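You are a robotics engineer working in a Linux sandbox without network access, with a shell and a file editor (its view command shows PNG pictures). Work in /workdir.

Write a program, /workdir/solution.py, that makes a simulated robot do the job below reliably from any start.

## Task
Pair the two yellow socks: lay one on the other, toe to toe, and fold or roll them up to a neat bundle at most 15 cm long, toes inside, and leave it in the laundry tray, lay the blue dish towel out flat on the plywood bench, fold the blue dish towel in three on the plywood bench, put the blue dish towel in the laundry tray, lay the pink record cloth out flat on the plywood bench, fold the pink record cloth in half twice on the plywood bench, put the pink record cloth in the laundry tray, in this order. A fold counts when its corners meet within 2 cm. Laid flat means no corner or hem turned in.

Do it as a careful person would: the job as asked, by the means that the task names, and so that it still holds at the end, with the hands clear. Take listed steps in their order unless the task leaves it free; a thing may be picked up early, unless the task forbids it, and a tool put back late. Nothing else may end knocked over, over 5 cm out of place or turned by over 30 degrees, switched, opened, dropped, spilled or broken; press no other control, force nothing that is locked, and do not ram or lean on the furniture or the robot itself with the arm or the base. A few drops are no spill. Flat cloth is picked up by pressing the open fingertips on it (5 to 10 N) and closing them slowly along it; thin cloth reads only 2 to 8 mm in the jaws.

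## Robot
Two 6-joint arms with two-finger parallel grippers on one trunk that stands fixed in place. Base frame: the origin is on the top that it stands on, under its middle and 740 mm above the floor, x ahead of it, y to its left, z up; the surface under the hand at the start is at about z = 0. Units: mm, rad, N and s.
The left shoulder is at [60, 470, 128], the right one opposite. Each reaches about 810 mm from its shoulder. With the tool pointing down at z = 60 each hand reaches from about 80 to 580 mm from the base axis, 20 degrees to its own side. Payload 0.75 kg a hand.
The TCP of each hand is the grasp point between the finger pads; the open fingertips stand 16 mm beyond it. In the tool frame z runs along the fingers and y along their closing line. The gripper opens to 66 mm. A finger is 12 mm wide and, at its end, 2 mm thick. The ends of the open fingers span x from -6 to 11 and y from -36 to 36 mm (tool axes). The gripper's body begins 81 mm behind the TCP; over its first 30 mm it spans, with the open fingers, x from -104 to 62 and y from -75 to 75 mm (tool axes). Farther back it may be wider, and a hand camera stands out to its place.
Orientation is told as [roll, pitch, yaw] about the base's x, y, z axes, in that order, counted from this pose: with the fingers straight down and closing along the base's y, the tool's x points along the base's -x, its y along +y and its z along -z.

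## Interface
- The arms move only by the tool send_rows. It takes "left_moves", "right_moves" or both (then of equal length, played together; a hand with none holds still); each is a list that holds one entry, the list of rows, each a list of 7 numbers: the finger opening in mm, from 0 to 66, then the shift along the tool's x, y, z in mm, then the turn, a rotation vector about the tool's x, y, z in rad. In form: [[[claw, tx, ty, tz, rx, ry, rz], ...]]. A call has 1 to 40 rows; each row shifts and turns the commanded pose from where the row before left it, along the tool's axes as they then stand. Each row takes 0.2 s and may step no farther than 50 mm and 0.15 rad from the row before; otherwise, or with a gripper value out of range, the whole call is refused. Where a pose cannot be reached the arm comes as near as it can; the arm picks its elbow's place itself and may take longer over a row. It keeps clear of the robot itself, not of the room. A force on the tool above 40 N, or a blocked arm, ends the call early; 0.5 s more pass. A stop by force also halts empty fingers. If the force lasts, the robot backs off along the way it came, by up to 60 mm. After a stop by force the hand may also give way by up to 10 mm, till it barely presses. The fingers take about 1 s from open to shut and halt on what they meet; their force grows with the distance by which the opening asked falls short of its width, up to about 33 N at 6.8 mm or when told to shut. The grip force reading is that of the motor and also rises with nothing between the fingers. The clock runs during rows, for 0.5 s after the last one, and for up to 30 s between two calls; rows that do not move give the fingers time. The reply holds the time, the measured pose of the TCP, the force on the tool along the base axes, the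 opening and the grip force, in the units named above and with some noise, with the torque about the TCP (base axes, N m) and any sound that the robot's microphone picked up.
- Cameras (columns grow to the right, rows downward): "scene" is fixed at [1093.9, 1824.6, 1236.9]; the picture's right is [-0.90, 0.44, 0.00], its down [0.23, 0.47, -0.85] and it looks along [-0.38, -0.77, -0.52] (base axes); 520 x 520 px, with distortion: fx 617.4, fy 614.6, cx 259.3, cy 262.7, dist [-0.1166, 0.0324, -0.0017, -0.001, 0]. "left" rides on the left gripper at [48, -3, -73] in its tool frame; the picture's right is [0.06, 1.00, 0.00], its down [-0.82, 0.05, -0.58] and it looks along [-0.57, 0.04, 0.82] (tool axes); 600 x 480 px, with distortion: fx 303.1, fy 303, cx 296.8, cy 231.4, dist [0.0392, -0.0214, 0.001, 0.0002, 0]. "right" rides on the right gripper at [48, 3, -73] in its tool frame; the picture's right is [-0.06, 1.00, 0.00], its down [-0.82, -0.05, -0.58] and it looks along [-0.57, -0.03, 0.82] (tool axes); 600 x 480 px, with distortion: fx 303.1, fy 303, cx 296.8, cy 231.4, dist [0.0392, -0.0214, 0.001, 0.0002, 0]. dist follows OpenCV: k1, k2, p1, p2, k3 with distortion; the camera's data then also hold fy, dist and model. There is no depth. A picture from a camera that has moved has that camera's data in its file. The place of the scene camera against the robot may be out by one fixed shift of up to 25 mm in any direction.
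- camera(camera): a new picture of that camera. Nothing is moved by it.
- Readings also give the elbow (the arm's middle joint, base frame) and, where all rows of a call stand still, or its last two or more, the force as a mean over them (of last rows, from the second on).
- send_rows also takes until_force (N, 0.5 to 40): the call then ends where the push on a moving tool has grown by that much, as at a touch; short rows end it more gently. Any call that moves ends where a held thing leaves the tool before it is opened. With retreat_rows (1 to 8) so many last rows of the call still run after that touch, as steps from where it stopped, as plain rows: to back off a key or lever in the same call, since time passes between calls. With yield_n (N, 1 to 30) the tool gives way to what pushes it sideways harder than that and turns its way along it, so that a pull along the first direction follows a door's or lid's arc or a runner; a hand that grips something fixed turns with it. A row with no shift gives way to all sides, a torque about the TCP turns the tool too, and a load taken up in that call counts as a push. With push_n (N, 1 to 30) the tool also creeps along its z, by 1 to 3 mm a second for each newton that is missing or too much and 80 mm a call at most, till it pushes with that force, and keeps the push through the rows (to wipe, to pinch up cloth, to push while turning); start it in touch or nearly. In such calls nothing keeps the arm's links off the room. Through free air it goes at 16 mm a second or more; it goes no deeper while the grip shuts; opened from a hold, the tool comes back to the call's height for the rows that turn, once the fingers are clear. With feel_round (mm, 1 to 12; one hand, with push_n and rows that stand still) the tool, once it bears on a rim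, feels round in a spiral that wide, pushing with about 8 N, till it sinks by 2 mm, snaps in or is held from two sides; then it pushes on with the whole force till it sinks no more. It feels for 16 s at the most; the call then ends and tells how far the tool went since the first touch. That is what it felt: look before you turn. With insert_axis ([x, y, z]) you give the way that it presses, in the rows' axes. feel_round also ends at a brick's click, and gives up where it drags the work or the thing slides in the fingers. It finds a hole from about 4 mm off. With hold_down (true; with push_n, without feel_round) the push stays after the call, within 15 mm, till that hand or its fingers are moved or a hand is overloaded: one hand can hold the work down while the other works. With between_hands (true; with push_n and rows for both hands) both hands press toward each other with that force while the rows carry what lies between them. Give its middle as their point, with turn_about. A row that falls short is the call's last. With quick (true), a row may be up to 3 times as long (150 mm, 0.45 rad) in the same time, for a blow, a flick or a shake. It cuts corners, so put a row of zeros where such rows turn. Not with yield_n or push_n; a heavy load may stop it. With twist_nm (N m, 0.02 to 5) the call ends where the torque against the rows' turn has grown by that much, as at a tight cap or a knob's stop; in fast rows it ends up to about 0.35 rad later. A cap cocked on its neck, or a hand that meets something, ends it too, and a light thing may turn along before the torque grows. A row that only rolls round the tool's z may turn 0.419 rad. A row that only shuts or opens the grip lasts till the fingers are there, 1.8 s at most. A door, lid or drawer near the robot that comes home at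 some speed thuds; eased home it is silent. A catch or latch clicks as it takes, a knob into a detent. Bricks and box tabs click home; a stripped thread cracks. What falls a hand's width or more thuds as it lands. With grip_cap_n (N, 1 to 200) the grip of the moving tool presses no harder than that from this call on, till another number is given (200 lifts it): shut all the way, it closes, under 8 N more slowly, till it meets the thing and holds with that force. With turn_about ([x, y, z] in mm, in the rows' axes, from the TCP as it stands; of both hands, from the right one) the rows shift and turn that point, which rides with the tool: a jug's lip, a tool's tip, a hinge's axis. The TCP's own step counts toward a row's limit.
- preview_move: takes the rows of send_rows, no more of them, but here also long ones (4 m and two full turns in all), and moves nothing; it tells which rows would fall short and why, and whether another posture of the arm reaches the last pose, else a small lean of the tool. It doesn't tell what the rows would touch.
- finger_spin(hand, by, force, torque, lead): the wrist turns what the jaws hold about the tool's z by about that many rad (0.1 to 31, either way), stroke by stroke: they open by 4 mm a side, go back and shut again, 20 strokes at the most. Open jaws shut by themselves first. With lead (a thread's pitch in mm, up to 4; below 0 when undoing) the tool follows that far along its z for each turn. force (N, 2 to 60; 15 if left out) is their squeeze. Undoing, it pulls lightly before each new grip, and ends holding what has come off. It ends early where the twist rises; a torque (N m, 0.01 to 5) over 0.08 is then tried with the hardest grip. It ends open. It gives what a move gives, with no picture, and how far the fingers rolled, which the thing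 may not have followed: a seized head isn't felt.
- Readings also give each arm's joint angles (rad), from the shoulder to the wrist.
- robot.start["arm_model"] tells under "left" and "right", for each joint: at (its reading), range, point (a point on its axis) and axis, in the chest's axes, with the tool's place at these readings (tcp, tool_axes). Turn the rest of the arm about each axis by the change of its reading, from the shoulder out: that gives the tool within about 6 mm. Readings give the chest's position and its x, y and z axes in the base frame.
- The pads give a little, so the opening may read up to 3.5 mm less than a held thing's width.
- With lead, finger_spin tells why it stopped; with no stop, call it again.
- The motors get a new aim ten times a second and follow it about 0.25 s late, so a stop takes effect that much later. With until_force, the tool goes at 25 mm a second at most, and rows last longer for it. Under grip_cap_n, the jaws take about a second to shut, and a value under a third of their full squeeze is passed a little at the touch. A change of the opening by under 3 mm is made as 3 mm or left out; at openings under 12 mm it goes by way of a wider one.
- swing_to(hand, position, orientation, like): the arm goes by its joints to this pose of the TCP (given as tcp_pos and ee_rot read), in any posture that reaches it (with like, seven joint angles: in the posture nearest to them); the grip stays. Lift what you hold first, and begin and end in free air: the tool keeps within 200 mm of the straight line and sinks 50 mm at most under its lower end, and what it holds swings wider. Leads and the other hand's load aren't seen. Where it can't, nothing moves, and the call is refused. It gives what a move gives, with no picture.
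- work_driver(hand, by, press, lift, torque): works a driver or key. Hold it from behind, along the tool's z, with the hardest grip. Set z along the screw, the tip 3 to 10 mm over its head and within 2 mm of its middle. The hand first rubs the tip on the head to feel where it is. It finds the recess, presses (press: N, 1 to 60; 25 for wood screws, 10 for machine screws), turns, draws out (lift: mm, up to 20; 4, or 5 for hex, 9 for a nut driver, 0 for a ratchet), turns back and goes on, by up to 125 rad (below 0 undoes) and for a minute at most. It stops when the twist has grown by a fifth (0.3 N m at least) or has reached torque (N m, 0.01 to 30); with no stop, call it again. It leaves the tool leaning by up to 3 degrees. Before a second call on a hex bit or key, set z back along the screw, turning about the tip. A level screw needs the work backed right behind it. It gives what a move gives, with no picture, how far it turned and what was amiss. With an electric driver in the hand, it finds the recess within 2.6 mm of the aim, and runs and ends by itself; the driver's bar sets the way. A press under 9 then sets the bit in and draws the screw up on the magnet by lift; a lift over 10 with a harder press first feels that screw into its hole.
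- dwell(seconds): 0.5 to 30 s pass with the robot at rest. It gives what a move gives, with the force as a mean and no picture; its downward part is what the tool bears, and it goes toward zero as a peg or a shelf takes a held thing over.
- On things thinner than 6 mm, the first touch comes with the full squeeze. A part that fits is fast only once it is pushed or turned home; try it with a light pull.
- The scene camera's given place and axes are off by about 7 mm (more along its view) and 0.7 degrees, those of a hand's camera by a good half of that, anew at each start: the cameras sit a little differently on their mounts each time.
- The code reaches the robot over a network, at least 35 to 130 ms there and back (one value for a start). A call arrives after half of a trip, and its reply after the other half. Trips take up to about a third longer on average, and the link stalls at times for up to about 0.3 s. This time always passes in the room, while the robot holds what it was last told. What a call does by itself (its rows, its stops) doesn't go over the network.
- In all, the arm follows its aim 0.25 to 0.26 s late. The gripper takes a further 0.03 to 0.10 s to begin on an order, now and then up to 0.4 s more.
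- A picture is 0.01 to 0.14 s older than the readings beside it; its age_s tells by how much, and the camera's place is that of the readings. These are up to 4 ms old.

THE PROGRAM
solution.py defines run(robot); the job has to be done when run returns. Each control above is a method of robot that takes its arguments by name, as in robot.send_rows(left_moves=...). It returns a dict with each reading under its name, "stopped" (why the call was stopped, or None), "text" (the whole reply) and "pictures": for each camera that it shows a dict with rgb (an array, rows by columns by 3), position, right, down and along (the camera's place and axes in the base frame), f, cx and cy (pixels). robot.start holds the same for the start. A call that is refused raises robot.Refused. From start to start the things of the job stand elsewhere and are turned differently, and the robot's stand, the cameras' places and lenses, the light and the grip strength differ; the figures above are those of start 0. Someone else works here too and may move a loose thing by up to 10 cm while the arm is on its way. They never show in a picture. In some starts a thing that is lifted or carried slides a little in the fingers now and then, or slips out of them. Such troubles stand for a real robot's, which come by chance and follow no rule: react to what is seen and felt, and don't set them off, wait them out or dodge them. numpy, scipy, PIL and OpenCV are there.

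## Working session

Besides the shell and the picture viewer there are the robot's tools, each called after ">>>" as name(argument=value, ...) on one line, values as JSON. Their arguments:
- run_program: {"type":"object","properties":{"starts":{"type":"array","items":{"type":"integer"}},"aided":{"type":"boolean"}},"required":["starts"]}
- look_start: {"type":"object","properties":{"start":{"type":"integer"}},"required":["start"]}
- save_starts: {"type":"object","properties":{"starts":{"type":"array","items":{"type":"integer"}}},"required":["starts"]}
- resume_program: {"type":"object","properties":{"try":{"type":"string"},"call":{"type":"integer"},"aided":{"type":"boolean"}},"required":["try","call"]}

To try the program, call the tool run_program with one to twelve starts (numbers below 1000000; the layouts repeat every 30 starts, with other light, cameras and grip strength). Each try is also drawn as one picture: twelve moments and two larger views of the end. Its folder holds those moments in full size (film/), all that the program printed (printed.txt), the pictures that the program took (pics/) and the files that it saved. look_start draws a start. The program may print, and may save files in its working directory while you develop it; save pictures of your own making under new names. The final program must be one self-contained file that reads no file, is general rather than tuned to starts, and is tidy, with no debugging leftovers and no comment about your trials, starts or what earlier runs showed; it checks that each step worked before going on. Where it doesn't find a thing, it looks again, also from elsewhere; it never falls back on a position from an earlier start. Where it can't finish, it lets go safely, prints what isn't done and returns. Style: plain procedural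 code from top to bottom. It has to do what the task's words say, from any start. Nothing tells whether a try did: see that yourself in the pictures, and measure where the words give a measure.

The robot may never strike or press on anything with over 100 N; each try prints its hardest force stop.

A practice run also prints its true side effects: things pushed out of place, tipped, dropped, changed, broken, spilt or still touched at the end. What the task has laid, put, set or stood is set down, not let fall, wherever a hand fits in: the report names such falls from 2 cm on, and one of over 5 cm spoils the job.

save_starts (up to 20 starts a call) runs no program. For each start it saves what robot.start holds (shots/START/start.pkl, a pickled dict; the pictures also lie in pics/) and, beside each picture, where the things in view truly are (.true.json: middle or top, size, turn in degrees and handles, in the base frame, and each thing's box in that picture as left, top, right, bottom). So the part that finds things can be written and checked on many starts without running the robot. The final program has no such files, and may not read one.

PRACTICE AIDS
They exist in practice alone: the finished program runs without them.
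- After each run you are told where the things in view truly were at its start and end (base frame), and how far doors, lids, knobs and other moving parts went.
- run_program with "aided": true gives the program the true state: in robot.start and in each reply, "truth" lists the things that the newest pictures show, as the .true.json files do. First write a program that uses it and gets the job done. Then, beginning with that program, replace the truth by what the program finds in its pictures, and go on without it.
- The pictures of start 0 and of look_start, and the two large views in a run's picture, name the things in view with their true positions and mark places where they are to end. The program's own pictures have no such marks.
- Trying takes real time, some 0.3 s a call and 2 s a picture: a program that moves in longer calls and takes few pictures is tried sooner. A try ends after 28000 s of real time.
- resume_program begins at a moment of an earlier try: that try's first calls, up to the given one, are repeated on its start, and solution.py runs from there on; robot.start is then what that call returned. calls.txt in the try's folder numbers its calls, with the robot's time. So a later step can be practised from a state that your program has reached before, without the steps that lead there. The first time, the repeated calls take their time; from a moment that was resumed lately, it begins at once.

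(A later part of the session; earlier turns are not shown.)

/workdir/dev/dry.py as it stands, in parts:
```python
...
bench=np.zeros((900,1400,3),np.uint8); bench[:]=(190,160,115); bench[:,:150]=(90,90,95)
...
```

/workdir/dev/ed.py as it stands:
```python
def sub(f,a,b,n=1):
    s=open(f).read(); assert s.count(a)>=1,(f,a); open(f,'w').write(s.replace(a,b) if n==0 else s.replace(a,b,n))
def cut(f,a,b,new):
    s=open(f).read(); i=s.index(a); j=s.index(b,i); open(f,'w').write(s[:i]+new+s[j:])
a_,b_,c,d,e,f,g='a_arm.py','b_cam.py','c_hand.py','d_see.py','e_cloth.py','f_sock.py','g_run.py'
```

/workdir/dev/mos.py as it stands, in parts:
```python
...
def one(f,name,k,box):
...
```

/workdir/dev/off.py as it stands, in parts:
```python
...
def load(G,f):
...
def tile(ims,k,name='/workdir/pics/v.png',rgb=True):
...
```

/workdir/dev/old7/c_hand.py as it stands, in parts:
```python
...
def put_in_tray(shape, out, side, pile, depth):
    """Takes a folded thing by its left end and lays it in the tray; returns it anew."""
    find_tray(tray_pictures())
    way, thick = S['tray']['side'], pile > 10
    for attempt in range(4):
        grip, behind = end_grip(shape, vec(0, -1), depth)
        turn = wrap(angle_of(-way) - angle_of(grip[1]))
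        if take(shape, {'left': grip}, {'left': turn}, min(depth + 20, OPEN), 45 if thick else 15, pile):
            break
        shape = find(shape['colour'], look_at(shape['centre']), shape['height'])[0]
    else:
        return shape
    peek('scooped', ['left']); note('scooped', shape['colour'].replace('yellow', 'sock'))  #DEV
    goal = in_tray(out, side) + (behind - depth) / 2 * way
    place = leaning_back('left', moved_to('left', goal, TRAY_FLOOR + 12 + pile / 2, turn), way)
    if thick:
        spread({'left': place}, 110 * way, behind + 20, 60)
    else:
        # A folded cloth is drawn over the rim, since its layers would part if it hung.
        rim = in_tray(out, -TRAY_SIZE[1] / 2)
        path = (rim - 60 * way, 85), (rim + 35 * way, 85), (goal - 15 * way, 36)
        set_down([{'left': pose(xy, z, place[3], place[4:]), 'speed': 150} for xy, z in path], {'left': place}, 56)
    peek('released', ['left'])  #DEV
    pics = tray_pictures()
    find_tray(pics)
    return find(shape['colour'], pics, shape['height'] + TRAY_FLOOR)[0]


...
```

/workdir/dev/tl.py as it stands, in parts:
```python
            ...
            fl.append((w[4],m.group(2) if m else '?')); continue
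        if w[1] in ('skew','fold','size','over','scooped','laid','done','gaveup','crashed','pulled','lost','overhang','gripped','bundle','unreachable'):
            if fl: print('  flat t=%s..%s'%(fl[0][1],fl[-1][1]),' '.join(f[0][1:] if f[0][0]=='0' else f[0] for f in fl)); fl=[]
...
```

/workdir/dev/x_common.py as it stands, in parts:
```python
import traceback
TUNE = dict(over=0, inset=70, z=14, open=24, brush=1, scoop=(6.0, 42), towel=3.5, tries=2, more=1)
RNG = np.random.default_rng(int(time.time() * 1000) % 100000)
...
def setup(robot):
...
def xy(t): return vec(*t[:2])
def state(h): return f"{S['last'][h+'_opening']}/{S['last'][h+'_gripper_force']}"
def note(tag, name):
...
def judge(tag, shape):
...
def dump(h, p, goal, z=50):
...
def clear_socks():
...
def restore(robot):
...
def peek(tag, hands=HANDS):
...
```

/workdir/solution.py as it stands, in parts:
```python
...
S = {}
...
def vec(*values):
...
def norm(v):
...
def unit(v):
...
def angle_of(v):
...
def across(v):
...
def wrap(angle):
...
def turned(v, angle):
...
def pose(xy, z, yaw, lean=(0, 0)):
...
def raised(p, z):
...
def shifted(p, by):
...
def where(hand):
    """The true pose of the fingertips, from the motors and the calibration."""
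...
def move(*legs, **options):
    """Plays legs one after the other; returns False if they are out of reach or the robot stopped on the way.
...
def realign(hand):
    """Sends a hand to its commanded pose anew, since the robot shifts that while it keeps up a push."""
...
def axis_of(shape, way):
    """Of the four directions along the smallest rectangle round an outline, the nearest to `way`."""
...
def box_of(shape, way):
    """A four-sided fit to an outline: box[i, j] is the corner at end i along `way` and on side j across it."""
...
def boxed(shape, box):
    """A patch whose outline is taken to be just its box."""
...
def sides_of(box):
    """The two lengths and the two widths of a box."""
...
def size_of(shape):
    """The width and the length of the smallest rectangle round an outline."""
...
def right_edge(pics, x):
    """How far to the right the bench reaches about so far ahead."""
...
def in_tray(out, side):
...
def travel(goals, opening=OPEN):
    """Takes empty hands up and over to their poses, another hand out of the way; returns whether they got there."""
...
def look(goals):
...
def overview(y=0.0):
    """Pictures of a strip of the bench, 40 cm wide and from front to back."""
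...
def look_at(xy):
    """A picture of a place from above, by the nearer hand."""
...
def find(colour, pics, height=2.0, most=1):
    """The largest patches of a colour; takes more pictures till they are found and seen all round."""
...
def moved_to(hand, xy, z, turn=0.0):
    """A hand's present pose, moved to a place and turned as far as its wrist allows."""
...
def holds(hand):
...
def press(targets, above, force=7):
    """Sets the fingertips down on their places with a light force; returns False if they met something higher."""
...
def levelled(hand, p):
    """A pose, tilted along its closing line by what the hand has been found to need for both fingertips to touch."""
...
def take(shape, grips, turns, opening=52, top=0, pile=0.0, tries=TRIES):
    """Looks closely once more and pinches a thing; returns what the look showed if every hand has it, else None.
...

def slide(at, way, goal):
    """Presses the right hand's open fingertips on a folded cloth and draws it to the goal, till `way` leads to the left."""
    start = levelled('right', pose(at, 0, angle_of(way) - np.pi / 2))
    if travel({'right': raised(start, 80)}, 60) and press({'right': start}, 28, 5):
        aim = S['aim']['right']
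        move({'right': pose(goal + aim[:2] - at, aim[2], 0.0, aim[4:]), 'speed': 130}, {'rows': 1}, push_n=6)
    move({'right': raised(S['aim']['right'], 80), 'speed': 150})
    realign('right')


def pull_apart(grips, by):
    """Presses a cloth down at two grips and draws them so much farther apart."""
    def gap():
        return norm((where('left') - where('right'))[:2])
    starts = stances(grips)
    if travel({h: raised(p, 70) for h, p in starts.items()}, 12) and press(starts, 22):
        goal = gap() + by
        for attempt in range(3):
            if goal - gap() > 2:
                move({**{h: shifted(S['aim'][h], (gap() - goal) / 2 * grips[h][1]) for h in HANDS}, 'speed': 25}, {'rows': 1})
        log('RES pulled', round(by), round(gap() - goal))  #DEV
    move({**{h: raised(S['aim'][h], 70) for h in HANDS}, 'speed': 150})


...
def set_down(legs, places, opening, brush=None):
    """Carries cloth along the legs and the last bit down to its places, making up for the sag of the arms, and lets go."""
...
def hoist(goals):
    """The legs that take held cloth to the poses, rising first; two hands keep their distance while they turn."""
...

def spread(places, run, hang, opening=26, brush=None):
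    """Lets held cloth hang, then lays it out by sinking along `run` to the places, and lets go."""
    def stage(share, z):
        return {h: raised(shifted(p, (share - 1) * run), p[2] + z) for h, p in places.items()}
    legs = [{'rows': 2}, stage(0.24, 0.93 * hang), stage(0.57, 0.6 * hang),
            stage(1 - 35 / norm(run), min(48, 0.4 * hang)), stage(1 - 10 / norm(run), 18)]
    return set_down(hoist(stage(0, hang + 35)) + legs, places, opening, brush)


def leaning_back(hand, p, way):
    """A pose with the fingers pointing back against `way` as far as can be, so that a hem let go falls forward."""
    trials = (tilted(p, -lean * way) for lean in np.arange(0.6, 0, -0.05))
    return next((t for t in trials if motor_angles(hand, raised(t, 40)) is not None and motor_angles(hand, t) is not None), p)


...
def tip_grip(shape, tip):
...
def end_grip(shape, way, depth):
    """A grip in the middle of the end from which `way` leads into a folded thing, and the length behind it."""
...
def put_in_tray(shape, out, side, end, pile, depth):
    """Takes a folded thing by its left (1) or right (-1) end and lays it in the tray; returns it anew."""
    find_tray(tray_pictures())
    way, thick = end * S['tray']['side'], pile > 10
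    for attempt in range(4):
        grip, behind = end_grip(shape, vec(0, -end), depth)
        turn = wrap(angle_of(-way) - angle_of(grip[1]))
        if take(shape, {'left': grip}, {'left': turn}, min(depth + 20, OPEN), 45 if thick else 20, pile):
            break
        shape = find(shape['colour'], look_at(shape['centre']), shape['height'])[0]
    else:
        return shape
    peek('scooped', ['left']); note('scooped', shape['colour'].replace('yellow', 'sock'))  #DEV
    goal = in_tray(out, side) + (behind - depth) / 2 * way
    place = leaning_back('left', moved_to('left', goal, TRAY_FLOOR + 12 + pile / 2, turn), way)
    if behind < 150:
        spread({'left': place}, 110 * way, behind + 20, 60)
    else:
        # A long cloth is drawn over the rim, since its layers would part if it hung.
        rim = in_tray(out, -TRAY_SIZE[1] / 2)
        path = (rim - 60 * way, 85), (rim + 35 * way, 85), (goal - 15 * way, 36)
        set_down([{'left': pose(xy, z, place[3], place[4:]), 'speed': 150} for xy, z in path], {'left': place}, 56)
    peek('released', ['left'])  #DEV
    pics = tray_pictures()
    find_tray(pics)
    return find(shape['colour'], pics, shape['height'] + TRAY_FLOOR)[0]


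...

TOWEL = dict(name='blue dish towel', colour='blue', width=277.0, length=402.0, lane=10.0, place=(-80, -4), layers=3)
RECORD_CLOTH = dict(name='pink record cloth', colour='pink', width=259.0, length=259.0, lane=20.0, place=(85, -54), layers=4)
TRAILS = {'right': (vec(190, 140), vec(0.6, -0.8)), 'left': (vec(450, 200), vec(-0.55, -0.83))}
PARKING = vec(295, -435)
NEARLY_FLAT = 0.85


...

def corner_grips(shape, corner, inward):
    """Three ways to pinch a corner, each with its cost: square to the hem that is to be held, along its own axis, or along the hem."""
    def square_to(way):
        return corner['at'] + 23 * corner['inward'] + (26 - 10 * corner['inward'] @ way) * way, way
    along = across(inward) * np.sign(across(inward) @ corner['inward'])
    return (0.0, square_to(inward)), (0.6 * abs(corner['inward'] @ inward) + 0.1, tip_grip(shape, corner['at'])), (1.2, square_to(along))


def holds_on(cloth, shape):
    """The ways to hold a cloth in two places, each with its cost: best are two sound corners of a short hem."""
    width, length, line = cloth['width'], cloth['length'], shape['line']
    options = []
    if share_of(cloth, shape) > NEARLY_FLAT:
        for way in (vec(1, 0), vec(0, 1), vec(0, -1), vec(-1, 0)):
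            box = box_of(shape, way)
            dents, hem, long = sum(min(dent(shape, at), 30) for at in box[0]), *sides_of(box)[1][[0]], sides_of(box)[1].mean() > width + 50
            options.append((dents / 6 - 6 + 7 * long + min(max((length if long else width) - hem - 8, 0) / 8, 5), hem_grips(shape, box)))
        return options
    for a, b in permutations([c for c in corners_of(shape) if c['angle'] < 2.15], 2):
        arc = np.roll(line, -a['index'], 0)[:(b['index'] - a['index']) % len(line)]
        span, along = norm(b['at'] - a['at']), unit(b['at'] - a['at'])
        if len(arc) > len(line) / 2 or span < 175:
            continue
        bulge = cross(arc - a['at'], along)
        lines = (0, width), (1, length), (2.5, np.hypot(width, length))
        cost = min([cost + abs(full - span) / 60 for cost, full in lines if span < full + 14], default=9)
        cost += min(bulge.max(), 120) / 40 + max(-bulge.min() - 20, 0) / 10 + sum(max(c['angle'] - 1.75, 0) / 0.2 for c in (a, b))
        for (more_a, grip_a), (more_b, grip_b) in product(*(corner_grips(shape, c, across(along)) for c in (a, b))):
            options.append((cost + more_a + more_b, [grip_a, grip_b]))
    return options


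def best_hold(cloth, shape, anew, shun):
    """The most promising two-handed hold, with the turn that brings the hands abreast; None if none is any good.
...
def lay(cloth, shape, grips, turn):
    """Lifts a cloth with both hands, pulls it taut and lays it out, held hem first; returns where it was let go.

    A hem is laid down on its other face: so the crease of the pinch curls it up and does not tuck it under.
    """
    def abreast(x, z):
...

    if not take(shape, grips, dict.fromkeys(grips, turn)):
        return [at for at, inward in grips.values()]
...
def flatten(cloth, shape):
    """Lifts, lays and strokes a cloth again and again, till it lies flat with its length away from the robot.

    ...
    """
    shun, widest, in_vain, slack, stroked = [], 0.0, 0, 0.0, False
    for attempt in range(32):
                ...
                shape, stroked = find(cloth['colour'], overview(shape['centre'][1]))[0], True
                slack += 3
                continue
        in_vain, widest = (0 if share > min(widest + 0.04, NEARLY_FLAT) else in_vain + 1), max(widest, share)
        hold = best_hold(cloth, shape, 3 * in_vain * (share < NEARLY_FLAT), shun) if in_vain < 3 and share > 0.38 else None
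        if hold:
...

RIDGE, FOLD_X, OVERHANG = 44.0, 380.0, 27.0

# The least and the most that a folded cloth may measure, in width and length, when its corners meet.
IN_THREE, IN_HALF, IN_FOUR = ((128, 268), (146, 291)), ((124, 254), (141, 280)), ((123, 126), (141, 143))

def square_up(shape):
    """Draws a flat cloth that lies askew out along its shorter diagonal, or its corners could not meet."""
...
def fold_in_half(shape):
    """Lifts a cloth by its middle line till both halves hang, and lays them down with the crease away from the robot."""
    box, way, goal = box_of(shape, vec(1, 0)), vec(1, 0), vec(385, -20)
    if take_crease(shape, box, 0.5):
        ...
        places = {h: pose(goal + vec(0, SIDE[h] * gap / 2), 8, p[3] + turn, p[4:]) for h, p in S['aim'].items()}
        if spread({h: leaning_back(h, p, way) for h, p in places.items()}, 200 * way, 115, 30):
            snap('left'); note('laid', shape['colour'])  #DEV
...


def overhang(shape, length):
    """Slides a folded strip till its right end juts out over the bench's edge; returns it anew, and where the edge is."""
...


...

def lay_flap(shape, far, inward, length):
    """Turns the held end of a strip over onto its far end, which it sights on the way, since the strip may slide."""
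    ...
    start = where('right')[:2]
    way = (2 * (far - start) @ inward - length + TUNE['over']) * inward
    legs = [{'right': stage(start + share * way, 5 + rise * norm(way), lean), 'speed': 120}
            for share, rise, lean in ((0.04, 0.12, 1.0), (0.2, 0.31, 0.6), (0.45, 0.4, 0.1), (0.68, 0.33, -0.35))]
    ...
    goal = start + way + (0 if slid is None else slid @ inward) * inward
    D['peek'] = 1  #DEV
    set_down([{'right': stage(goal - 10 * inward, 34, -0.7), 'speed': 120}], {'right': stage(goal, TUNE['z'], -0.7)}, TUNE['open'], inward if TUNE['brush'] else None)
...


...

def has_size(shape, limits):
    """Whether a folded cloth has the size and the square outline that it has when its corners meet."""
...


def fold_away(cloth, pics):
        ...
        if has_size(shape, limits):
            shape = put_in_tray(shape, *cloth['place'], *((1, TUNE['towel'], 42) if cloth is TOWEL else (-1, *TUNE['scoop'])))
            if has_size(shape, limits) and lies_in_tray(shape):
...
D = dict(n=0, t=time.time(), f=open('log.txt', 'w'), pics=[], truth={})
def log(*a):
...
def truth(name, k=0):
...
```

```bash
cd /workdir/dev; cat > /tmp/e1.py <<'E'
from ed import *
cut(c,'def slide(','def pull_apart','''def slide(at, way, *stations):
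    """Presses the right hand's open fingertips on a folded cloth, in line along `way`, and draws it over the bench.

    A station is a place for the fingertips, and how far their line is then turned from leading to the left.
    """
    start = levelled('right', pose(at, 0, angle_of(way) - np.pi / 2))
    if travel({'right': raised(start, 80)}, 60) and press({'right': start}, 28, 5):
        aim = S['aim']['right']
        legs = [{'right': levelled('right', pose(xy + aim[:2] - at, aim[2], turn)), 'speed': 130} for xy, turn in stations]
        move(*legs, {'rows': 1}, push_n=6)
    move({'right': raised(S['aim']['right'], 80), 'speed': 150})
    realign('right')


''')
cut(c,'def spread(','def leaning_back','''def spread(places, run, hang, opening=26, brush=None, glide=0.0):
    """Lets held cloth hang, then lays it out by sinking along `run` to the places, and lets go.

    With a `glide` it first sinks only a little over that distance, so that the hem is swept back as it lands.
    """
    def stage(left, z):
        return {h: raised(shifted(p, -left * unit(run)), p[2] + z) for h, p in places.items()}
    far = norm(run)
    landing = [stage(far + glide - 8, hang + 8), stage(0.85 * far, 0.75 * hang)] if glide else [stage(0.76 * far, 0.93 * hang)]
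    legs = [{'rows': 2}, *landing, stage(0.43 * far, (0.5 if glide else 0.6) * hang), stage(35, min(48, 0.35 * hang)), stage(10, 18)]
    return set_down(hoist(stage(far + glide, hang + 35)) + legs, places, opening, brush)


''')
sub(c,'''    if behind < 150:
        spread(''','''    if thick:
        spread(''')
sub(c,"# A long cloth is drawn over the rim, since its layers would part if it hung.","# A cloth is drawn over the rim, since its layers would part if it hung.")
sub(c,"for xy, z in path], {'left': place}, 56)","for xy, z in path], {'left': place}, 44)")
sub(e,"place=(-80, -4), layers=3","place=(-80, 13)")
sub(e,"place=(85, -54), layers=4","place=(85, -38)")
cut(e,'def corner_grips(','def holds_on','''def corner_grips(shape, corner, inward):
    """Three ways to pinch a corner, each with its cost: square to the hem that is to be held, along its own axis, or along the hem."""
    along = across(inward) * np.sign(across(inward) @ corner['inward'])
    ways, costs = (inward, corner['inward'], along), (0.0, 0.6 * abs(corner['inward'] @ inward) + 0.1, 1.2)
    if shape['doubled'] and corner['angle'] > 1.15:
        # With both fingers standing on the cloth, the pinch takes only the upper of two layers.
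        grips = [(corner['at'] + 27 * corner['inward'] + RIDGE * way, way) for way in ways]
    else:
        grips = [(corner['at'] + 23 * corner['inward'] + (26 - 10 * corner['inward'] @ way) * way, way) for way in ways]
        grips[1] = tip_grip(shape, corner['at'])
    return zip(costs, grips)


''')
sub(e,"    if not take(shape, grips, dict.fromkeys(grips, turn)):","    if not take(shape, grips, dict.fromkeys(grips, turn), RIDGE + 2 if shape['doubled'] else 52):")
sub(e,"NEARLY_FLAT = 0.85\n","NEARLY_FLAT, RIDGE = 0.85, 44.0\n")
sub(e,"RIDGE, FOLD_X, OVERHANG = 44.0, 380.0, 27.0","FOLD_X, OVERHANG = 380.0, 27.0")
sub(e,"shun, widest, in_vain, slack, stroked = [], 0.0, 0, 0.0, False","shun, widest, in_vain, slack, stroked, hold = [], 0.0, 0, 0.0, False, None")
sub(e,"                slack += 3\n","                slack += 1 if slack else 3\n")
sub(e,"        hold = best_hold(","        shape['doubled'] = share < 0.6 and (hold is not None or shape['area'] > 0.88 * size_of(shape).prod())\n        log('RES doubled', shape['doubled'])  #DEV\n        hold = best_hold(")
sub(e,"vec(1, 0), vec(385, -20)","vec(1, 0), vec(432, -30)")
sub(e,"200 * way, 115, 30):","150 * way, 115, 30, glide=105):")
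cut(e,'def overhang(','def lay_flap','''def look_at_edge(shape):
    """A cloth that lies near the right edge of the bench, and where that edge is."""
    pics = look_at(vec(FOLD_X, -440))
    return find(shape['colour'], pics, 4.0)[0], right_edge(pics, FOLD_X)


def free_hems(shape):
    """Slides the open side of a folded strip out over the bench's edge and back, so that a hem tucked under falls out."""
    edge, inward = right_edge(look_at(vec(FOLD_X, -440)), FOLD_X), axis_of(shape, vec(0, 1))
    path = (150, 0), (150, 1), (40, 1), (36, 1), (150, 1), (150, 0), (100, 0)
    slide(shape['centre'] - 12 * across(inward), inward, *[(vec(FOLD_X + 10, edge + y), turn * np.pi / 2) for y, turn in path])


def overhang(shape, length):
    """Slides a folded strip till its right end juts out over the bench's edge; returns it anew, and where the edge is."""
    for attempt in range(5):
        shape, edge = look_at_edge(shape)
        box = box_of(shape, vec(0, 1))
        inward = unit((box[1] - box[0]).sum(0))
        at, goal = box[1].mean(0) - (length - 92) * inward, vec(FOLD_X, edge - OVERHANG + 92)
        note(f"overhang {edge} {(at - goal).round()} {inward}", shape['colour'])  #DEV
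        if attempt == 4 or abs(at[1] - goal[1]) < 4.5 and abs(inward[0]) < 0.1:
            return shape, edge
        slide(at, inward, (goal + vec(0, np.clip(0.5 * (goal - at)[1], -3, 3)), 0.0))


def take_overhang(tips, inward):
    """Reaches in from beside the bench, one finger under the jutting end, and grips all its layers flat."""
    def lag():
        return np.r_[(where('right') - S['aim']['right'])[:3], 0, 0, 0]
    grip = pose(tips, 3, angle_of(inward) - np.pi / 2, 1.35 * inward)
    beside = raised(shifted(grip, -35 * inward), -3)
    travel({'right': raised(beside, 110)}, 50)
    for attempt in range(3):
        if (move({'right': beside, 'speed': 200}, {'right': shifted(beside, 10 * inward), 'speed': 50}, {'rows': 1})
                and move({'right': raised(shifted(grip, 5 * inward), 1) - lag(), 'speed': 80}, {'rows': 1})):
            move({'right': grip - lag(), 'grip': {'right': 0}, 'rows': 5}, {'rows': 2})
            peek('shut', ['right']); log('RES gripped', where('right') - grip, state('right'))  #DEV
        on_bench = S['last']['right_opening'] > 12
        if holds('right') and not on_bench:
            return True
        move({'grip': {'right': 50}, 'rows': 4}, {'right': beside, 'speed': 80})
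        if not on_bench:
            break
        grip = shifted(grip, -7 * inward)
    move({'right': raised(beside, 110)})
    return False


''')
cut(e,"    way = (2 * (far - start)","    legs = [{'right': stage(start","    way = (2 * (far - start) @ inward - length) * inward\n")
cut(e,"    D['peek'] = 1  #DEV","def has_size",'''    set_down([{'right': stage(goal - 10 * inward, 34, -0.7), 'speed': 120}], {'right': stage(goal, 15, -0.7)}, 24, inward)


def fold_over(shape):
    """Folds a strip's right end onto its left end at the edge of the bench, and slides it back to the middle."""
    length = sides_of(box_of(shape, vec(0, 1)))[0].mean()
    free_hems(shape)
    for attempt in range(3):
        shape, edge = overhang(shape, length)
        box = box_of(shape, vec(0, 1))
        inward = unit((box[1] - box[0]).sum(0))
        far = box[1, 0] + 76 * unit((box[:, 1] - box[:, 0]).sum(0))
        note(f"fold {box.reshape(4, 2).round(0).tolist()} here {edge} {length:.0f}", shape['colour'])  #DEV
        if take_overhang(far - inward * (far[1] - edge + 5) / inward[1], inward):
            lay_flap(boxed(shape, box), far, inward, length)
        shape = find(shape['colour'], look_at(vec(FOLD_X, -400)), 7.0)[0]
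        if size_of(shape)[1] < 240 or size_of(shape)[0] > 150:
            break
    judge(f"size {size_of(shape)} edge", shape)  #DEV
    slide(shape['centre'], axis_of(shape, vec(0, 1)), (vec(310, TUNE['back']), 0.0))
    return find(shape['colour'], overview(45), 7.0)[0]


''')
sub(e,"((124, 254), (141, 280))","((124, 254), (143, 284))")
sub(e,"*((1, TUNE['towel'], 42) if cloth is TOWEL else (-1, *TUNE['scoop'])))","1, 3.5 if cloth is TOWEL else 4.5, 42)")
sub('x_common.py',"TUNE = dict(over=0, inset=70, z=14, open=24, brush=1, scoop=(6.0, 42), towel=3.5, tries=2, more=1)","TUNE = dict(back=45, tries=2, more=1)")
E
python3 /tmp/e1.py
cat > x16.py <<'E'
TURN = dict(L=0.0, N=-np.pi / 2, F=np.pi / 2, S=np.pi)
def close_up(shape):
    at = box_of(shape, vec(1, 0))[0, 1]; way = vec(0.707, -0.707)
    look({'left': pose(at - 25 * way, 60, -np.pi / 4)}); look({'left': pose(at - 45 * way, 50, -np.pi / 4, 0.7 * way)}); note('closeup', 'pink')
def trials(shape, order):
    now = 0.0
    for n, v in enumerate(order):
        turn = wrap(TURN[v] - now + 0.01) - 0.01; now = TURN[v]; real = n == len(order) - 1
        if n or turn:
            slide(shape['centre'], turned(axis_of(shape, vec(0, 1)), -turn / 2), (vec(310, 45 if real else -40), turn / 2))
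            shape = find('pink', overview(0), 7.0)[0]
        judge(f'size before {v}', shape)
        if real:
            shape = put_in_tray(shape, *RECORD_CLOTH['place'], 1, 4.5, 42)
        else:
            grip, behind = end_grip(shape, vec(0, -1), 42); turn = wrap(-np.pi / 2 - angle_of(grip[1])); way = vec(0, 1)
            if take(shape, {'left': grip}, {'left': turn}, 62, 20, 4.5):
                peek('scooped', ['left']); note('scooped', 'pink')
                goal = grip[0] + 175 * way; place = leaning_back('left', moved_to('left', goal, 14, turn), way)
                set_down([{'left': pose(goal - d * way, z, place[3], place[4:]), 'speed': 150} for d, z in ((125, 70), (75, 70), (15, 32))], {'left': place}, 44)
            shape = find('pink', overview(100), 7.0)[0]
        judge(f"size after {v} {size_of(shape).round()} {shape['area'] / size_of(shape).prod():.2f}", shape)
        if size_of(shape)[1] > 175: break
    return shape
def pack_job(k, shape):
    TUNE['back'] = -40
    for attempt in range(3):
        shape = fold_in_half(square_up(flatten(RECORD_CLOTH, shape)[0]))
        if has_size(shape, ((120, 245), (150, 290))):
            shape = fold_over(shape); judge('size pack', shape)
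            if size_of(shape)[1] < 160:
                close_up(shape); shape = trials(shape, ('LNF', 'NLF', 'FLN', 'LFN', 'NFL', 'FNL')[k % 6]); log('RES done p', S['last']['time_s']); return
def main(robot):
    s, pics = setup(robot); D['cap'] = 500
    layouts = (3, 6, 8, 10, 11, 14, 16, 19, 20, 21, 22, 23); k = layouts.index(s) if s in layouts else 0; log('RES', s)
    clear_socks()
    dump('right', xy(truth('blue')['centre']), vec(300, 30)); overview(); dump('left', xy(truth('blue')['centre']), in_tray(-85, 30))
    pack_job(k, find('pink', look_at(xy(truth('pink')['centre'])), 8.0)[0])
E
cat > x17.py <<'E'
def main(robot):
    key, pics = restore(robot); D['cap'] = S['last']['time_s'] + 150; TUNE['back'] = -40
    shape = fold_over(find('pink', overview(), 6.0)[0]); judge('size pack', shape)
    close_up(shape); trials(shape, 'NL')
E
cat > x7.py <<'E'
def main(robot):
    s, pics = setup(robot); log('RES', s)
    import sys
    if 'pink' in sys.argv:
        sh = find('pink', overview())[0]; fold_in_half(sh); sh['doubled'] = True; sh['area'] *= 0.5; lay(RECORD_CLOTH, sh, *best_hold(RECORD_CLOTH, sh, 0, []))
        close_up(sh); trials(dict(sh, line=sh['line']), 'N'); trials(sh, 'FL')
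    if 'edge' in sys.argv:
        sh = find('pink', look_at(vec(400, -440)))[0]; fold_over(sh); has_size(sh, IN_FOUR)
E
P="a_arm b_cam d_see c_hand e_cloth f_sock z_dev x_common x16"; python3 build.py $P x7; for m in pink edge; do python3 dry.py 0 $m; grep -E "^RES|Error|line " /tmp/dry/log.txt | cut -c1-150; done; grep -n "RES size\|RES fold" ../runs/028_start126/log.txt | cut -c1-60,200-330; ls ../runs/036_start126 | head -30; grep -o "^STATE={'[^']*'" ../runs/036_start126/solution.py
```

```text
crashed, see log
RES tray (array([454., 432.]), np.float64(0.0)) 0.54 [488.0, 440.0, 18.0] 85.0
RES 0
RES pinch 44.0 11 0.0 {'left': 'err=[-2.  2.] z=-26 F=10 -> 2/20 lean=[ 0.  -0.2] roll=0.000', 'right': 'err=[-2. -3.] z=-26 F=10 -> 2/20 lean=[-0.   
RES fold [[190.0, -66.0], [190.0, 184.0], [440.0, -66.0], [440.0, 185.0]] here {'left': array([2., 2.]), 'right': array([ 0., -2.])} view 0 t 25.0 [[4
RES down {'left': array([  0.,  -0., -10.]), 'right': array([ -0.,   0., -10.])}
RES laid view 0 t 30.5 [[416, -369, 1], [390, -295, 1], [405, -178, 1], [388, -298, 36]] open 0.28 top 55.0 size None
RES hold 0.2 ({'left': (array([225.54, 167.59]), array([ 1., -0.])), 'right': (array([225.18, -49.74]), array([ 1., -0.]))}, 0.0016622926321985254)
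RES pinch 52 7 0.0 {'left': 'err=[-1.  3.] z=-16 F=10 -> 2/20 lean=[-0.   -0.18] roll=0.000', 'right': 'err=[-1. -3.] z=-16 F=10 -> 2/20 lean=[0.   0.
RES lay away 223 259.0 [array([-0.6 , -0.18]), array([-0.6 ,  0.18])]
RES down {'left': array([ -0.,  -0., -10.]), 'right': array([  0.,   0., -10.])}
RES closeup view 0 t 62.4 [[416, -369, 1], [390, -295, 1], [405, -178, 1], [388, -298, 36]] open 0.28 top 55.0 size None
  File "/workdir/solution.py", line 1769, in run
  File "/workdir/solution.py", line 1848, in main
  File "/workdir/solution.py", line 1814, in trials
  File "/workdir/solution.py", line 938, in slide
ValueError: setting an array element with a sequence. The requested array has an inhomogeneous shape after 1 dimensions. The detected shape was (2,) +
RES crashed ValueError: setting an array element with a sequence. The requested array has an inhomogeneous shape after 1 dimensions. The detected shap
RES end wall 21:02:00
RES tray (array([454., 432.]), np.float64(0.0)) 0.54 [488.0, 440.0, 18.0] 85.0
RES 0
RES overhang -551.0 [ 20. -12.] [0. 1.]
RES overhang -551.0 [ 19. -13.] [0. 1.]
RES overhang -551.0 [ 19. -13.] [0. 1.]
RES overhang -551.0 [ 19. -13.] [0. 1.]
RES fold [[464.0, -591.0], [334.0, -587.0], [464.0, -329.0], [336.0, -333.0]] here -551.0 260 view 0 t 50.0 [[416, -369, 1], [390, -295, 1], [405, -17
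RES under [ 0. -0.  0. -0.  0.  0.] [0, 0, 10]
RES gripped [-0. -0. -0. -0.  0.  0.] 2/20
RES over [0. 0.] depth 34 view 0 t 59.5 [[416, -369, 1], [390, -295, 1], [405, -178, 1], [388, -298, 36]] open 0.28 top 55.0 size None
RES down {'right': array([  0.,  -0., -10.])}
RES laid down view 0 t 61.5 [[416, -369, 1], [390, -295, 1], [405, -178, 1], [388, -298, 36]] open 0.28 top 55.0 size None
RES laid [ 393.85 -362.96] view 0 t 63.8 [[416, -369, 1], [390, -295, 1], [405, -178, 1], [388, -298, 36]] open 0.28 top 55.0 size None
RES overhang -551.0 [ 18. -14.] [0. 1.]
RES overhang -551.0 [ 19. -13.] [0. 1.]
RES overhang -551.0 [ 19. -13.] [0. 1.]
RES overhang -551.0 [ 19. -13.] [0. 1.]
RES fold [[464.0, -591.0], [334.0, -587.0], [464.0, -329.0], [336.0, -333.0]] here -551.0 260 view 0 t 104.2 [[416, -369, 1], [390, -295, 1], [405, -1
RES under [ 0. -0.  0. -0.  0.  0.] [0, 0, 10]
RES gripped [-0. -0. -0. -0.  0.  0.] 2/20
RES over [0. 0.] depth 34 view 0 t 114.0 [[416, -369, 1], [390, -295, 1], [405, -178, 1], [388, -298, 36]] open 0.28 top 55.0 size None
RES down {'right': array([  0.,   0., -10.])}
RES laid down view 0 t 116.0 [[416, -369, 1], [390, -295, 1], [405, -178, 1], [388, -298, 36]] open 0.28 top 55.0 size None
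RES laid [ 393.85 -362.96] view 0 t 118.3 [[416, -369, 1], [390, -295, 1], [405, -178, 1], [388, -298, 36]] open 0.28 top 55.0 size None
RES overhang -551.0 [ 18. -14.] [0. 1.]
RES overhang -551.0 [ 19. -13.] [0. 1.]
RES overhang -551.0 [ 19. -13.] [0. 1.]
RES overhang -551.0 [ 19. -13.] [0. 1.]
RES fold [[464.0, -591.0], [334.0, -587.0], [464.0, -329.0], [336.0, -333.0]] here -551.0 260 view 0 t 160.8 [[416, -369, 1], [390, -295, 1], [405, -1
RES under [ 0. -0.  0. -0.  0.  0.] [0, 0, 10]
RES gripped [-0. -0. -0. -0.  0.  0.] 2/20
RES over [0. 0.] depth 34 view 0 t 170.8 [[416, -369, 1], [390, -295, 1], [405, -178, 1], [388, -298, 36]] open 0.28 top 55.0 size None
RES down {'right': array([  0.,   0., -10.])}
RES laid down view 0 t 173.0 [[416, -369, 1], [390, -295, 1], [405, -178, 1], [388, -298, 36]] open 0.28 top 55.0 size None
RES laid [ 393.85 -362.96] view 0 t 175.4 [[416, -369, 1], [390, -295, 1], [405, -178, 1], [388, -298, 36]] open 0.28 top 55.0 size None
RES size [128. 256.] edge sides [[128.0, 128.0], [256.0, 256.0]] off [[-46, -37], [56, 37], [-57, 154], [54, 34]] view 0 t 177.0 [[416, -369, 1], [390
RES size [130. 260.] fill 1.01 sides [[128.0, 128.0], [260.0, 260.0]] off [[-48, -39], [54, 35], [-59, 152], [52, 32]] view 0 t 188.7 [[416, -369, 1],
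RES end wall 21:02:09
130:RES fold [[194.0, -110.0], [189.0, 151.0], [454.0, -110., [463, -104, 1]] open 0.82 top 43.0 size None
147:RES size [132.   267.87] fill 1.00 sides [[130.0, 130.0]pen 0.51 top 11.0 size None
157:RES fold [[350.0, -82.0], [220.0, -82.0], [350.0, 184.0]op 30.0 size None
178:RES size [131.98 197.56] fill 0.84 sides [[129.0, 135.0]]] open 0.32 top 27.0 size None
298:RES fold [[178.0, -143.0], [178.0, 130.0], [589.0, -126. 8], [590, -123, 13]] open 0.86 top 41.0 size None
316:RES size [141.82 279.1 ] fill 0.99 sides [[140.0, 139.0]n 0.36 top 19.0 size None
344:RES size [140.45 281.87] fill 0.97 sides [[138.0, 138.0]open 0.34 top 26.0 size None
calls.txt
film
film.png
log.txt
p001.png
p002.png
p003.png
p004.png
p005.png
p006.png
pics
printed.txt
solution.py
v001_look.pkl
v002_look.pkl
v003_find.pkl
v004_look.pkl
v005_look.pkl
v006_find.pkl
v007_look.pkl
v008_find.pkl
STATE={'028_start126:16'Traceback (most recent call last):
  File "/tmp/e1.py", line 1, in <module>
    from ed import *
ModuleNotFoundError: No module named 'ed'
```

```bash
cd /workdir/dev; PYTHONPATH=. python3 /tmp/e1.py; P="a_arm b_cam d_see c_hand e_cloth f_sock z_dev x_common x16"; python3 build.py $P x7; for m in pink edge; do python3 dry.py 0 $m; grep -E "^RES (unre|travel|crash|end|lost|lay)|Error|line " /tmp/dry/log.txt | cut -c1-150; done; grep -m1 "restored" ../runs/036_start126/log.txt; tail -22 ../runs/036_start126/solution.py | cut -c1-200 | grep -A8 "def main"; python3 build.py $P x17 state=028_start126:16; python3 - <<'E'
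import pickle,glob
d=pickle.load(open(sorted(glob.glob('/workdir/runs/028_start126/v016*'))[0],'rb'))
for n,v in d['truth'].items():
    for t in v: print(n,t['centre'],t.get('own_corners'))
E
```

```text
RES lay away 220 259.0 [array([-0.6 , -0.18]), array([-0.6 ,  0.18])]
RES end wall 21:02:28
RES end wall 21:02:38
RES restored 028_start126:16 wall 19:54:58
def main(robot):
    key, pics = restore(robot) if 'STATE' in globals() else setup(robot); log('RES', TUNE)
    shape = find('pink', overview(60), 6.0)[0]; has_size(shape, (1, 1))
    shape = fold_at_edge(shape); has_size(shape, (1, 1))
TUNE.update(span=60, v=120, push=6, hang=26, gap=3, inset=70, tilt=1.35, over=0, z=9, back=0.7, open=20, brush=1)

REF=[[488.0, 440.0], [484.0, 447.0], [403.0, 449.0], [482.0, 432.0], [386.0, 456.0], [443.0, 432.0], [464.0, 410.0], [501.0, 439.0], [498.0, 444.0], [444.0, 451.0], [456.0, 435.0], [451.0, 423.0], [47
STATE={'028_start126:16': (b'gASVMQUAAAAAAAAofZQojANhaW2UfZQojARsZWZ0lIwWbnVtcHkuX2NvcmUubXVsdGlhcnJheZSMDF9yZWNvbnN0cnVjdJSTlIwFbnVtcHmUjAduZGFycmF5lJOUSwCFlEMBYpSHlFKUKEsBSwaFlGgHjAVkdHlwZZSTlIwCZji
028_start126:16 resume at call 115 [150.9]Traceback (most recent call last):
  File "<stdin>", line 4, in <module>
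KeyError: 'centre'
```

```bash
cd /workdir/dev; python3 - <<'E'
import pickle,glob
d=pickle.load(open(sorted(glob.glob('/workdir/runs/028_start126/v016*'))[0],'rb'))
for n,v in d['truth'].items():
    for t in v: print(n,t.get('centre'),t.get('own_corners'))
E
sed -i "s/^    shape = fold_over(find/    t = xy(truth('blue')['centre'])\n    if t[1] < -150: dump('right', t, vec(590, -90))\n    shape = fold_over(find/" x17.py; cat x17.py
```

```text
wash tray None None
yellow sock [567.0, 470.0, 17.0] [[577.0, 498.0, 5.0], [523.0, 433.0, 5.0], [580.0, 470.0, 6.0], [611.0, 460.0, 6.0]]
yellow sock [553.0, 494.0, 35.0] [[501.0, 481.0, 12.0], [587.0, 516.0, 17.0], [538.0, 520.0, 14.0], [591.0, 533.0, 22.0]]
blue dish towel [578.0, -303.0, 24.0] [[550.0, -447.0, 1.0], [510.0, -336.0, 1.0], [518.0, -180.0, 1.0], [544.0, -315.0, 45.0]]
plywood bench None None
pink record cloth [289.0, 51.0, 2.0] [[226.0, 183.0, 2.0], [231.0, 180.0, 11.0], [229.0, -82.0, 10.0], [231.0, -79.0, 1.0]]
laundry tray [464.0, 410.0, 18.0] None
teal mailer left inner wall [300.0, -428.0, -168.0] None
stick parts board [300.0, -340.0, -308.0] None
arcade stick case [45.0, -310.0, -273.0] None
def main(robot):
    key, pics = restore(robot); D['cap'] = S['last']['time_s'] + 150; TUNE['back'] = -40
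    t = xy(truth('blue')['centre'])
    if t[1] < -150: dump('right', t, vec(590, -90))
    shape = fold_over(find('pink', overview(), 6.0)[0]); judge('size pack', shape)
    close_up(shape); trials(shape, 'NL')
```

```bash
cd /workdir/dev; P="a_arm b_cam d_see c_hand e_cloth f_sock z_dev x_common x16"; python3 build.py $P x17 state=028_start126:16
```

```text
028_start126:16 resume at call 115 [150.9]
```

>>> resume_program(try="028_start126", call=115, aided=true)

```text
start 126: the program ran to its end; ended at 302 s after 111 calls; force stops 0; side effects: wash cloth is still touched; picture: runs/038_start126/film.png
truly, at the start (base frame, mm): wash tray top [464.0, 410.0, 4.0], turned 85.0 degrees; yellow sock middle [526.0, 46.0, 3.0], its own corners (two of the hem, then the upper outer ends) [[635.0, 196.0, 6.0], [452.0, 85.0, 2.0], [464.0, -139.0, 3.0], [539.0, -130.0, 6.0]], the middle of its top edge [548.0, 67.0, 2.0], 100% lying open; yellow sock middle [158.0, 211.0, 14.0], its own corners (two of the hem, then the upper outer ends) [[106.0, 230.0, 7.0], [214.0, 196.0, 1.0], [221.0, 246.0, 2.0], [221.0, 182.0, 13.0]], the middle of its top edge [129.0, 195.0, 22.0], 38% lying open; blue dish towel middle [578.0, -303.0, 24.0], its own corners [[550.0, -447.0, 1.0], [510.0, -336.0, 1.0], [518.0, -180.0, 1.0], [544.0, -315.0, 45.0]], 21% lying open; plywood bench top [310.0, 50.0, 0.0], turned 90.0 degrees; pink record cloth middle [339.0, -301.0, 15.0], its own corners [[437.0, -355.0, 1.0], [380.0, -302.0, 1.0], [311.0, -188.0, 1.0], [304.0, -273.0, 19.0]], 33% lying open; laundry tray middle [464.0, 410.0, 18.0], turned 85.0 degrees
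truly, at the end (base frame, mm): wash tray top [464.0, 410.0, 4.0], turned 85.0 degrees; yellow sock middle [567.0, 470.0, 17.0], its own corners (two of the hem, then the upper outer ends) [[577.0, 498.0, 5.0], [523.0, 433.0, 5.0], [580.0, 470.0, 6.0], [611.0, 460.0, 6.0]], the middle of its top edge [586.0, 451.0, 50.0], 37% lying open; yellow sock middle [553.0, 494.0, 35.0], its own corners (two of the hem, then the upper outer ends) [[501.0, 481.0, 12.0], [587.0, 516.0, 17.0], [538.0, 520.0, 14.0], [591.0, 533.0, 22.0]], the middle of its top edge [556.0, 467.0, 35.0], 30% lying open; blue dish towel middle [596.0, -78.0, 28.0], its own corners [[541.0, -143.0, 1.0], [528.0, -109.0, 1.0], [560.0, -40.0, 1.0], [562.0, -99.0, 79.0]], 17% lying open; plywood bench top [310.0, 50.0, 0.0], turned 90.0 degrees; pink record cloth middle [545.0, 334.0, 20.0], its own corners [[500.0, 398.0, 22.0], [507.0, 396.0, 30.0], [501.0, 396.0, 34.0], [502.0, 409.0, 49.0]], 23% lying open; laundry tray middle [464.0, 410.0, 18.0], turned 85.0 degrees; teal mailer left inner wall middle [300.0, -428.0, -168.0], turned to 0.0 degrees (shut 90.0, open 0.0)
truly, parts that move: teal mailer left inner wall turns from 90 (shut) to 0 (open) degrees: 0 at the start, 0 to 0 on the way, 0 at the end; teal mailer left wall top turns from 90 (shut) to 0 (open) degrees: 0 at the start, 0 to 0 on the way, 0 at the end; teal mailer left front ear turns from 90 (shut) to 0 (open) degrees: -0 at the start, -0 to -0 on the way, -0 at the end; teal mailer left outer wall turns from 90 (shut) to 0 (open) degrees: -0 at the start, -0 to -0 on the way, -0 at the end
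crashed, see log
```

```bash
cd /workdir/dev; sed -i "s/'overhang','gripped'/'overhang','gripped','closeup'/" tl.py; python3 tl.py 038; grep -E "RES (pinch|end)|Error" ../runs/038_start126/log.txt | cut -c1-200; python3 - <<'E'
import sys,glob,pickle; sys.path.insert(0,'/workdir/dev')
import mos; from off import *
ims=[]
for f in sorted(glob.glob('/workdir/runs/038_start126/v*find.pkl')):
    c=[t for n,v in pickle.load(open(f,"rb"))["truth"].items() if 'pink' in n for t in v][0]["centre"]; h=155
    ims.append(mos.one(f,'pink',2,[c[0]-h,max(c[1]-h,-598),c[0]+h,c[1]+h]))
ims+=[cv2.imread(f)[...,::-1] for f in sorted(glob.glob('/workdir/runs/038_start126/p0*.png'))]
tile(ims,5)
E
```

```text
== start126
    overhang -553 [-4. 1.] [0.12 0.99] | v7 t192 pairs [3,1] [5,-4] z [2, 11, -6, -10] top 11
    overhang -553 [-2. -0.] [08 1. ] | v10 t201 pairs [3,2] [5,-3] z [2, 11, -11, -14] top 11
    fold | v10 t201 pairs [3,2] [5,-3] z [2, 11, -11, -14] top 11
    gripped [-0.68  3.44 -0.95 -0.02 -0.01  0.02] 11.0/23.0
    over [ 2. -4.] depth 27 | v10 t212 pairs [5,-3] [-5,-41] z [2, 11, 79, 98] top 98
    size [132.92 134.98] edge | v12 t218 SPREAD 5 [[-2,1,1],[0,-1,2],[2,2,3],[0,-3,6]] top 15
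    size pack | v15 t231 SPREAD 6 [[-2,1,1],[0,-1,2],[2,3,3],[0,-3,6]] top 15
    closeup | v17 t234 SPREAD 6 [[-2,1,1],[0,-1,2],[2,3,3],[0,-3,6]] top 15
    size before N | v20 t248 SPREAD 6 [[2,3,2],[0,0,3],[3,-1,3],[-3,-1,6]] top 15
    scooped | v21 t256 SPREAD 9 [[1,6,23],[-2,-2,26],[0,-1,28],[0,-2,42]] top 50
    size after N [132. 142.] 0.97 | v24 t265 SPREAD 9 [[2,-2,1],[0,-3,2],[2,-1,3],[-4,5,5]] top 18
    size before L | v27 t279 SPREAD 11 [[3,3,2],[3,0,2],[1,2,3],[-6,-4,5]] top 18
    scooped | v30 t298 SPREAD 21 [[7,6,7],[6,-2,13],[-8,-8,27],[-4,3,39]] top 42
    crashed SystemError: time cap
RES pinch 60 7 0 {'right': 'err=[1. 3.] z=5 F=13.4 -> 4.7/23.2 lean=[0. 0.] roll=0.000'}
RES pinch 62 7 4.5 {'left': 'err=[0. 2.] z=3 F=10.8 -> 3.2/8.3 lean=[0. 0.] roll=0.000'}
RES pinch 62 7 4.5 {'left': 'err=[0. 4.] z=3 F=10.3 -> 3.5/1.7 lean=[0. 0.] roll=0.000'}
    if r['time_s'] > D.get('cap', 1e9): raise SystemError('time cap')
SystemError: time cap
RES crashed SystemError: time cap
RES end wall 21:13:25
```

View /workdir/pics/v.png

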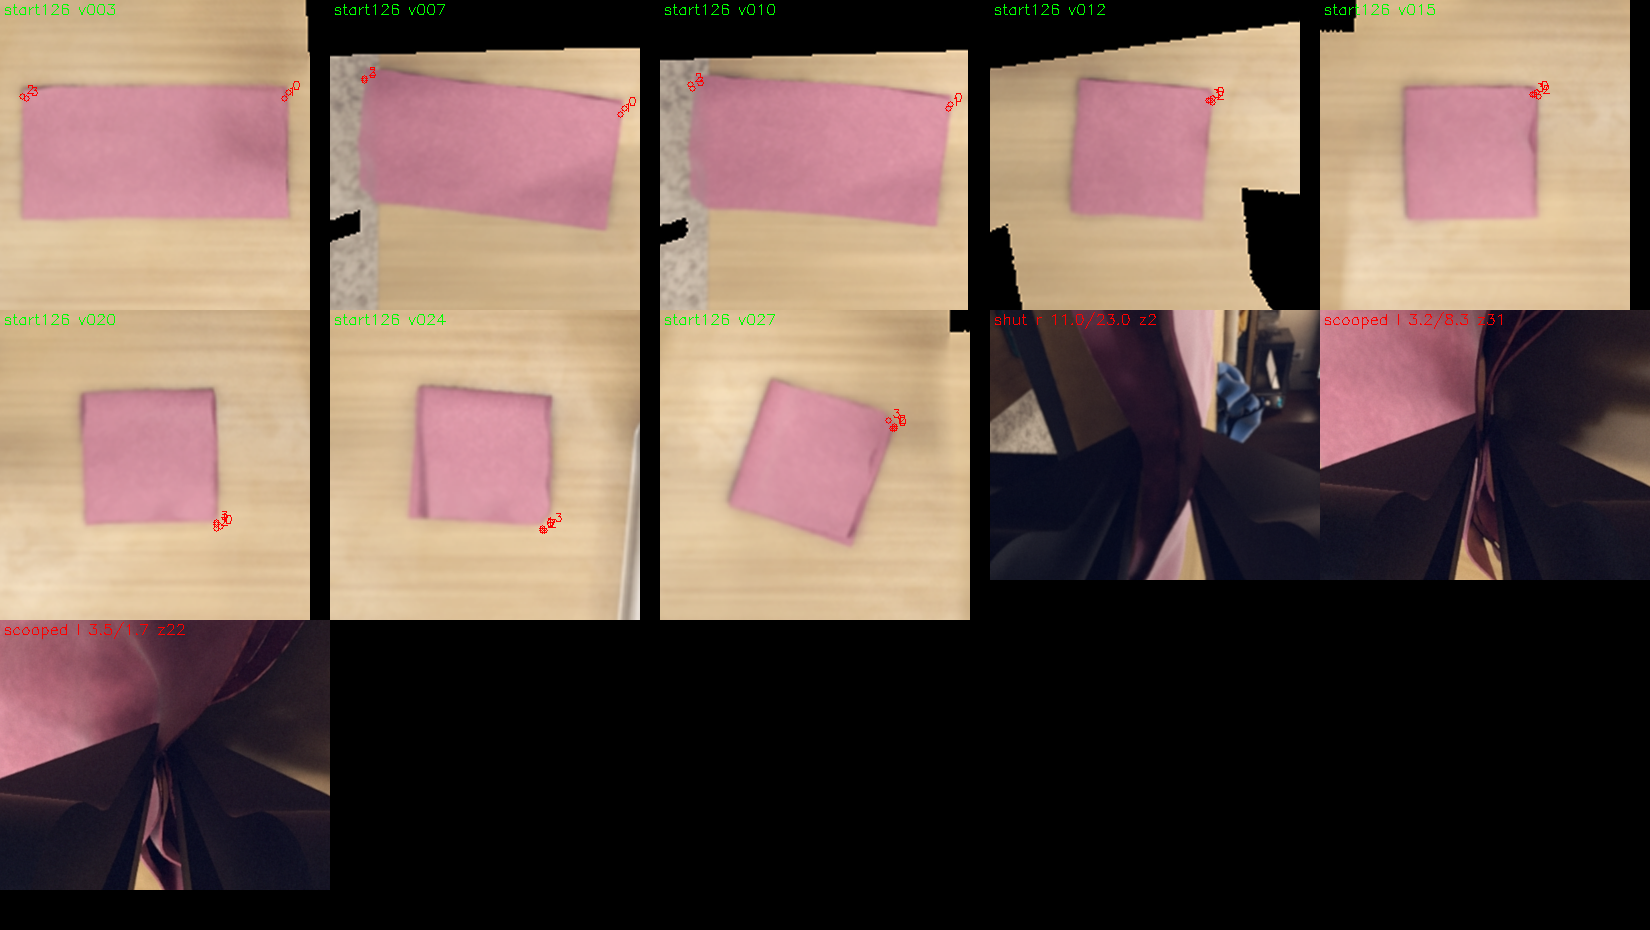

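```bash
cd /workdir/dev; python3 - <<'E'
from ed import *
sub(e,"S['last']['right_opening'] > 12","S['last']['right_opening'] > 22")
sub(e,"'grip': {'right': 0}, 'rows': 5}, {'rows': 2})","'grip': {'right': 0}, 'rows': 5}, {'rows': 4})")
E
P="a_arm b_cam d_see c_hand e_cloth f_sock z_dev x_common x16"; python3 build.py $P
```

```text
(no output)
```

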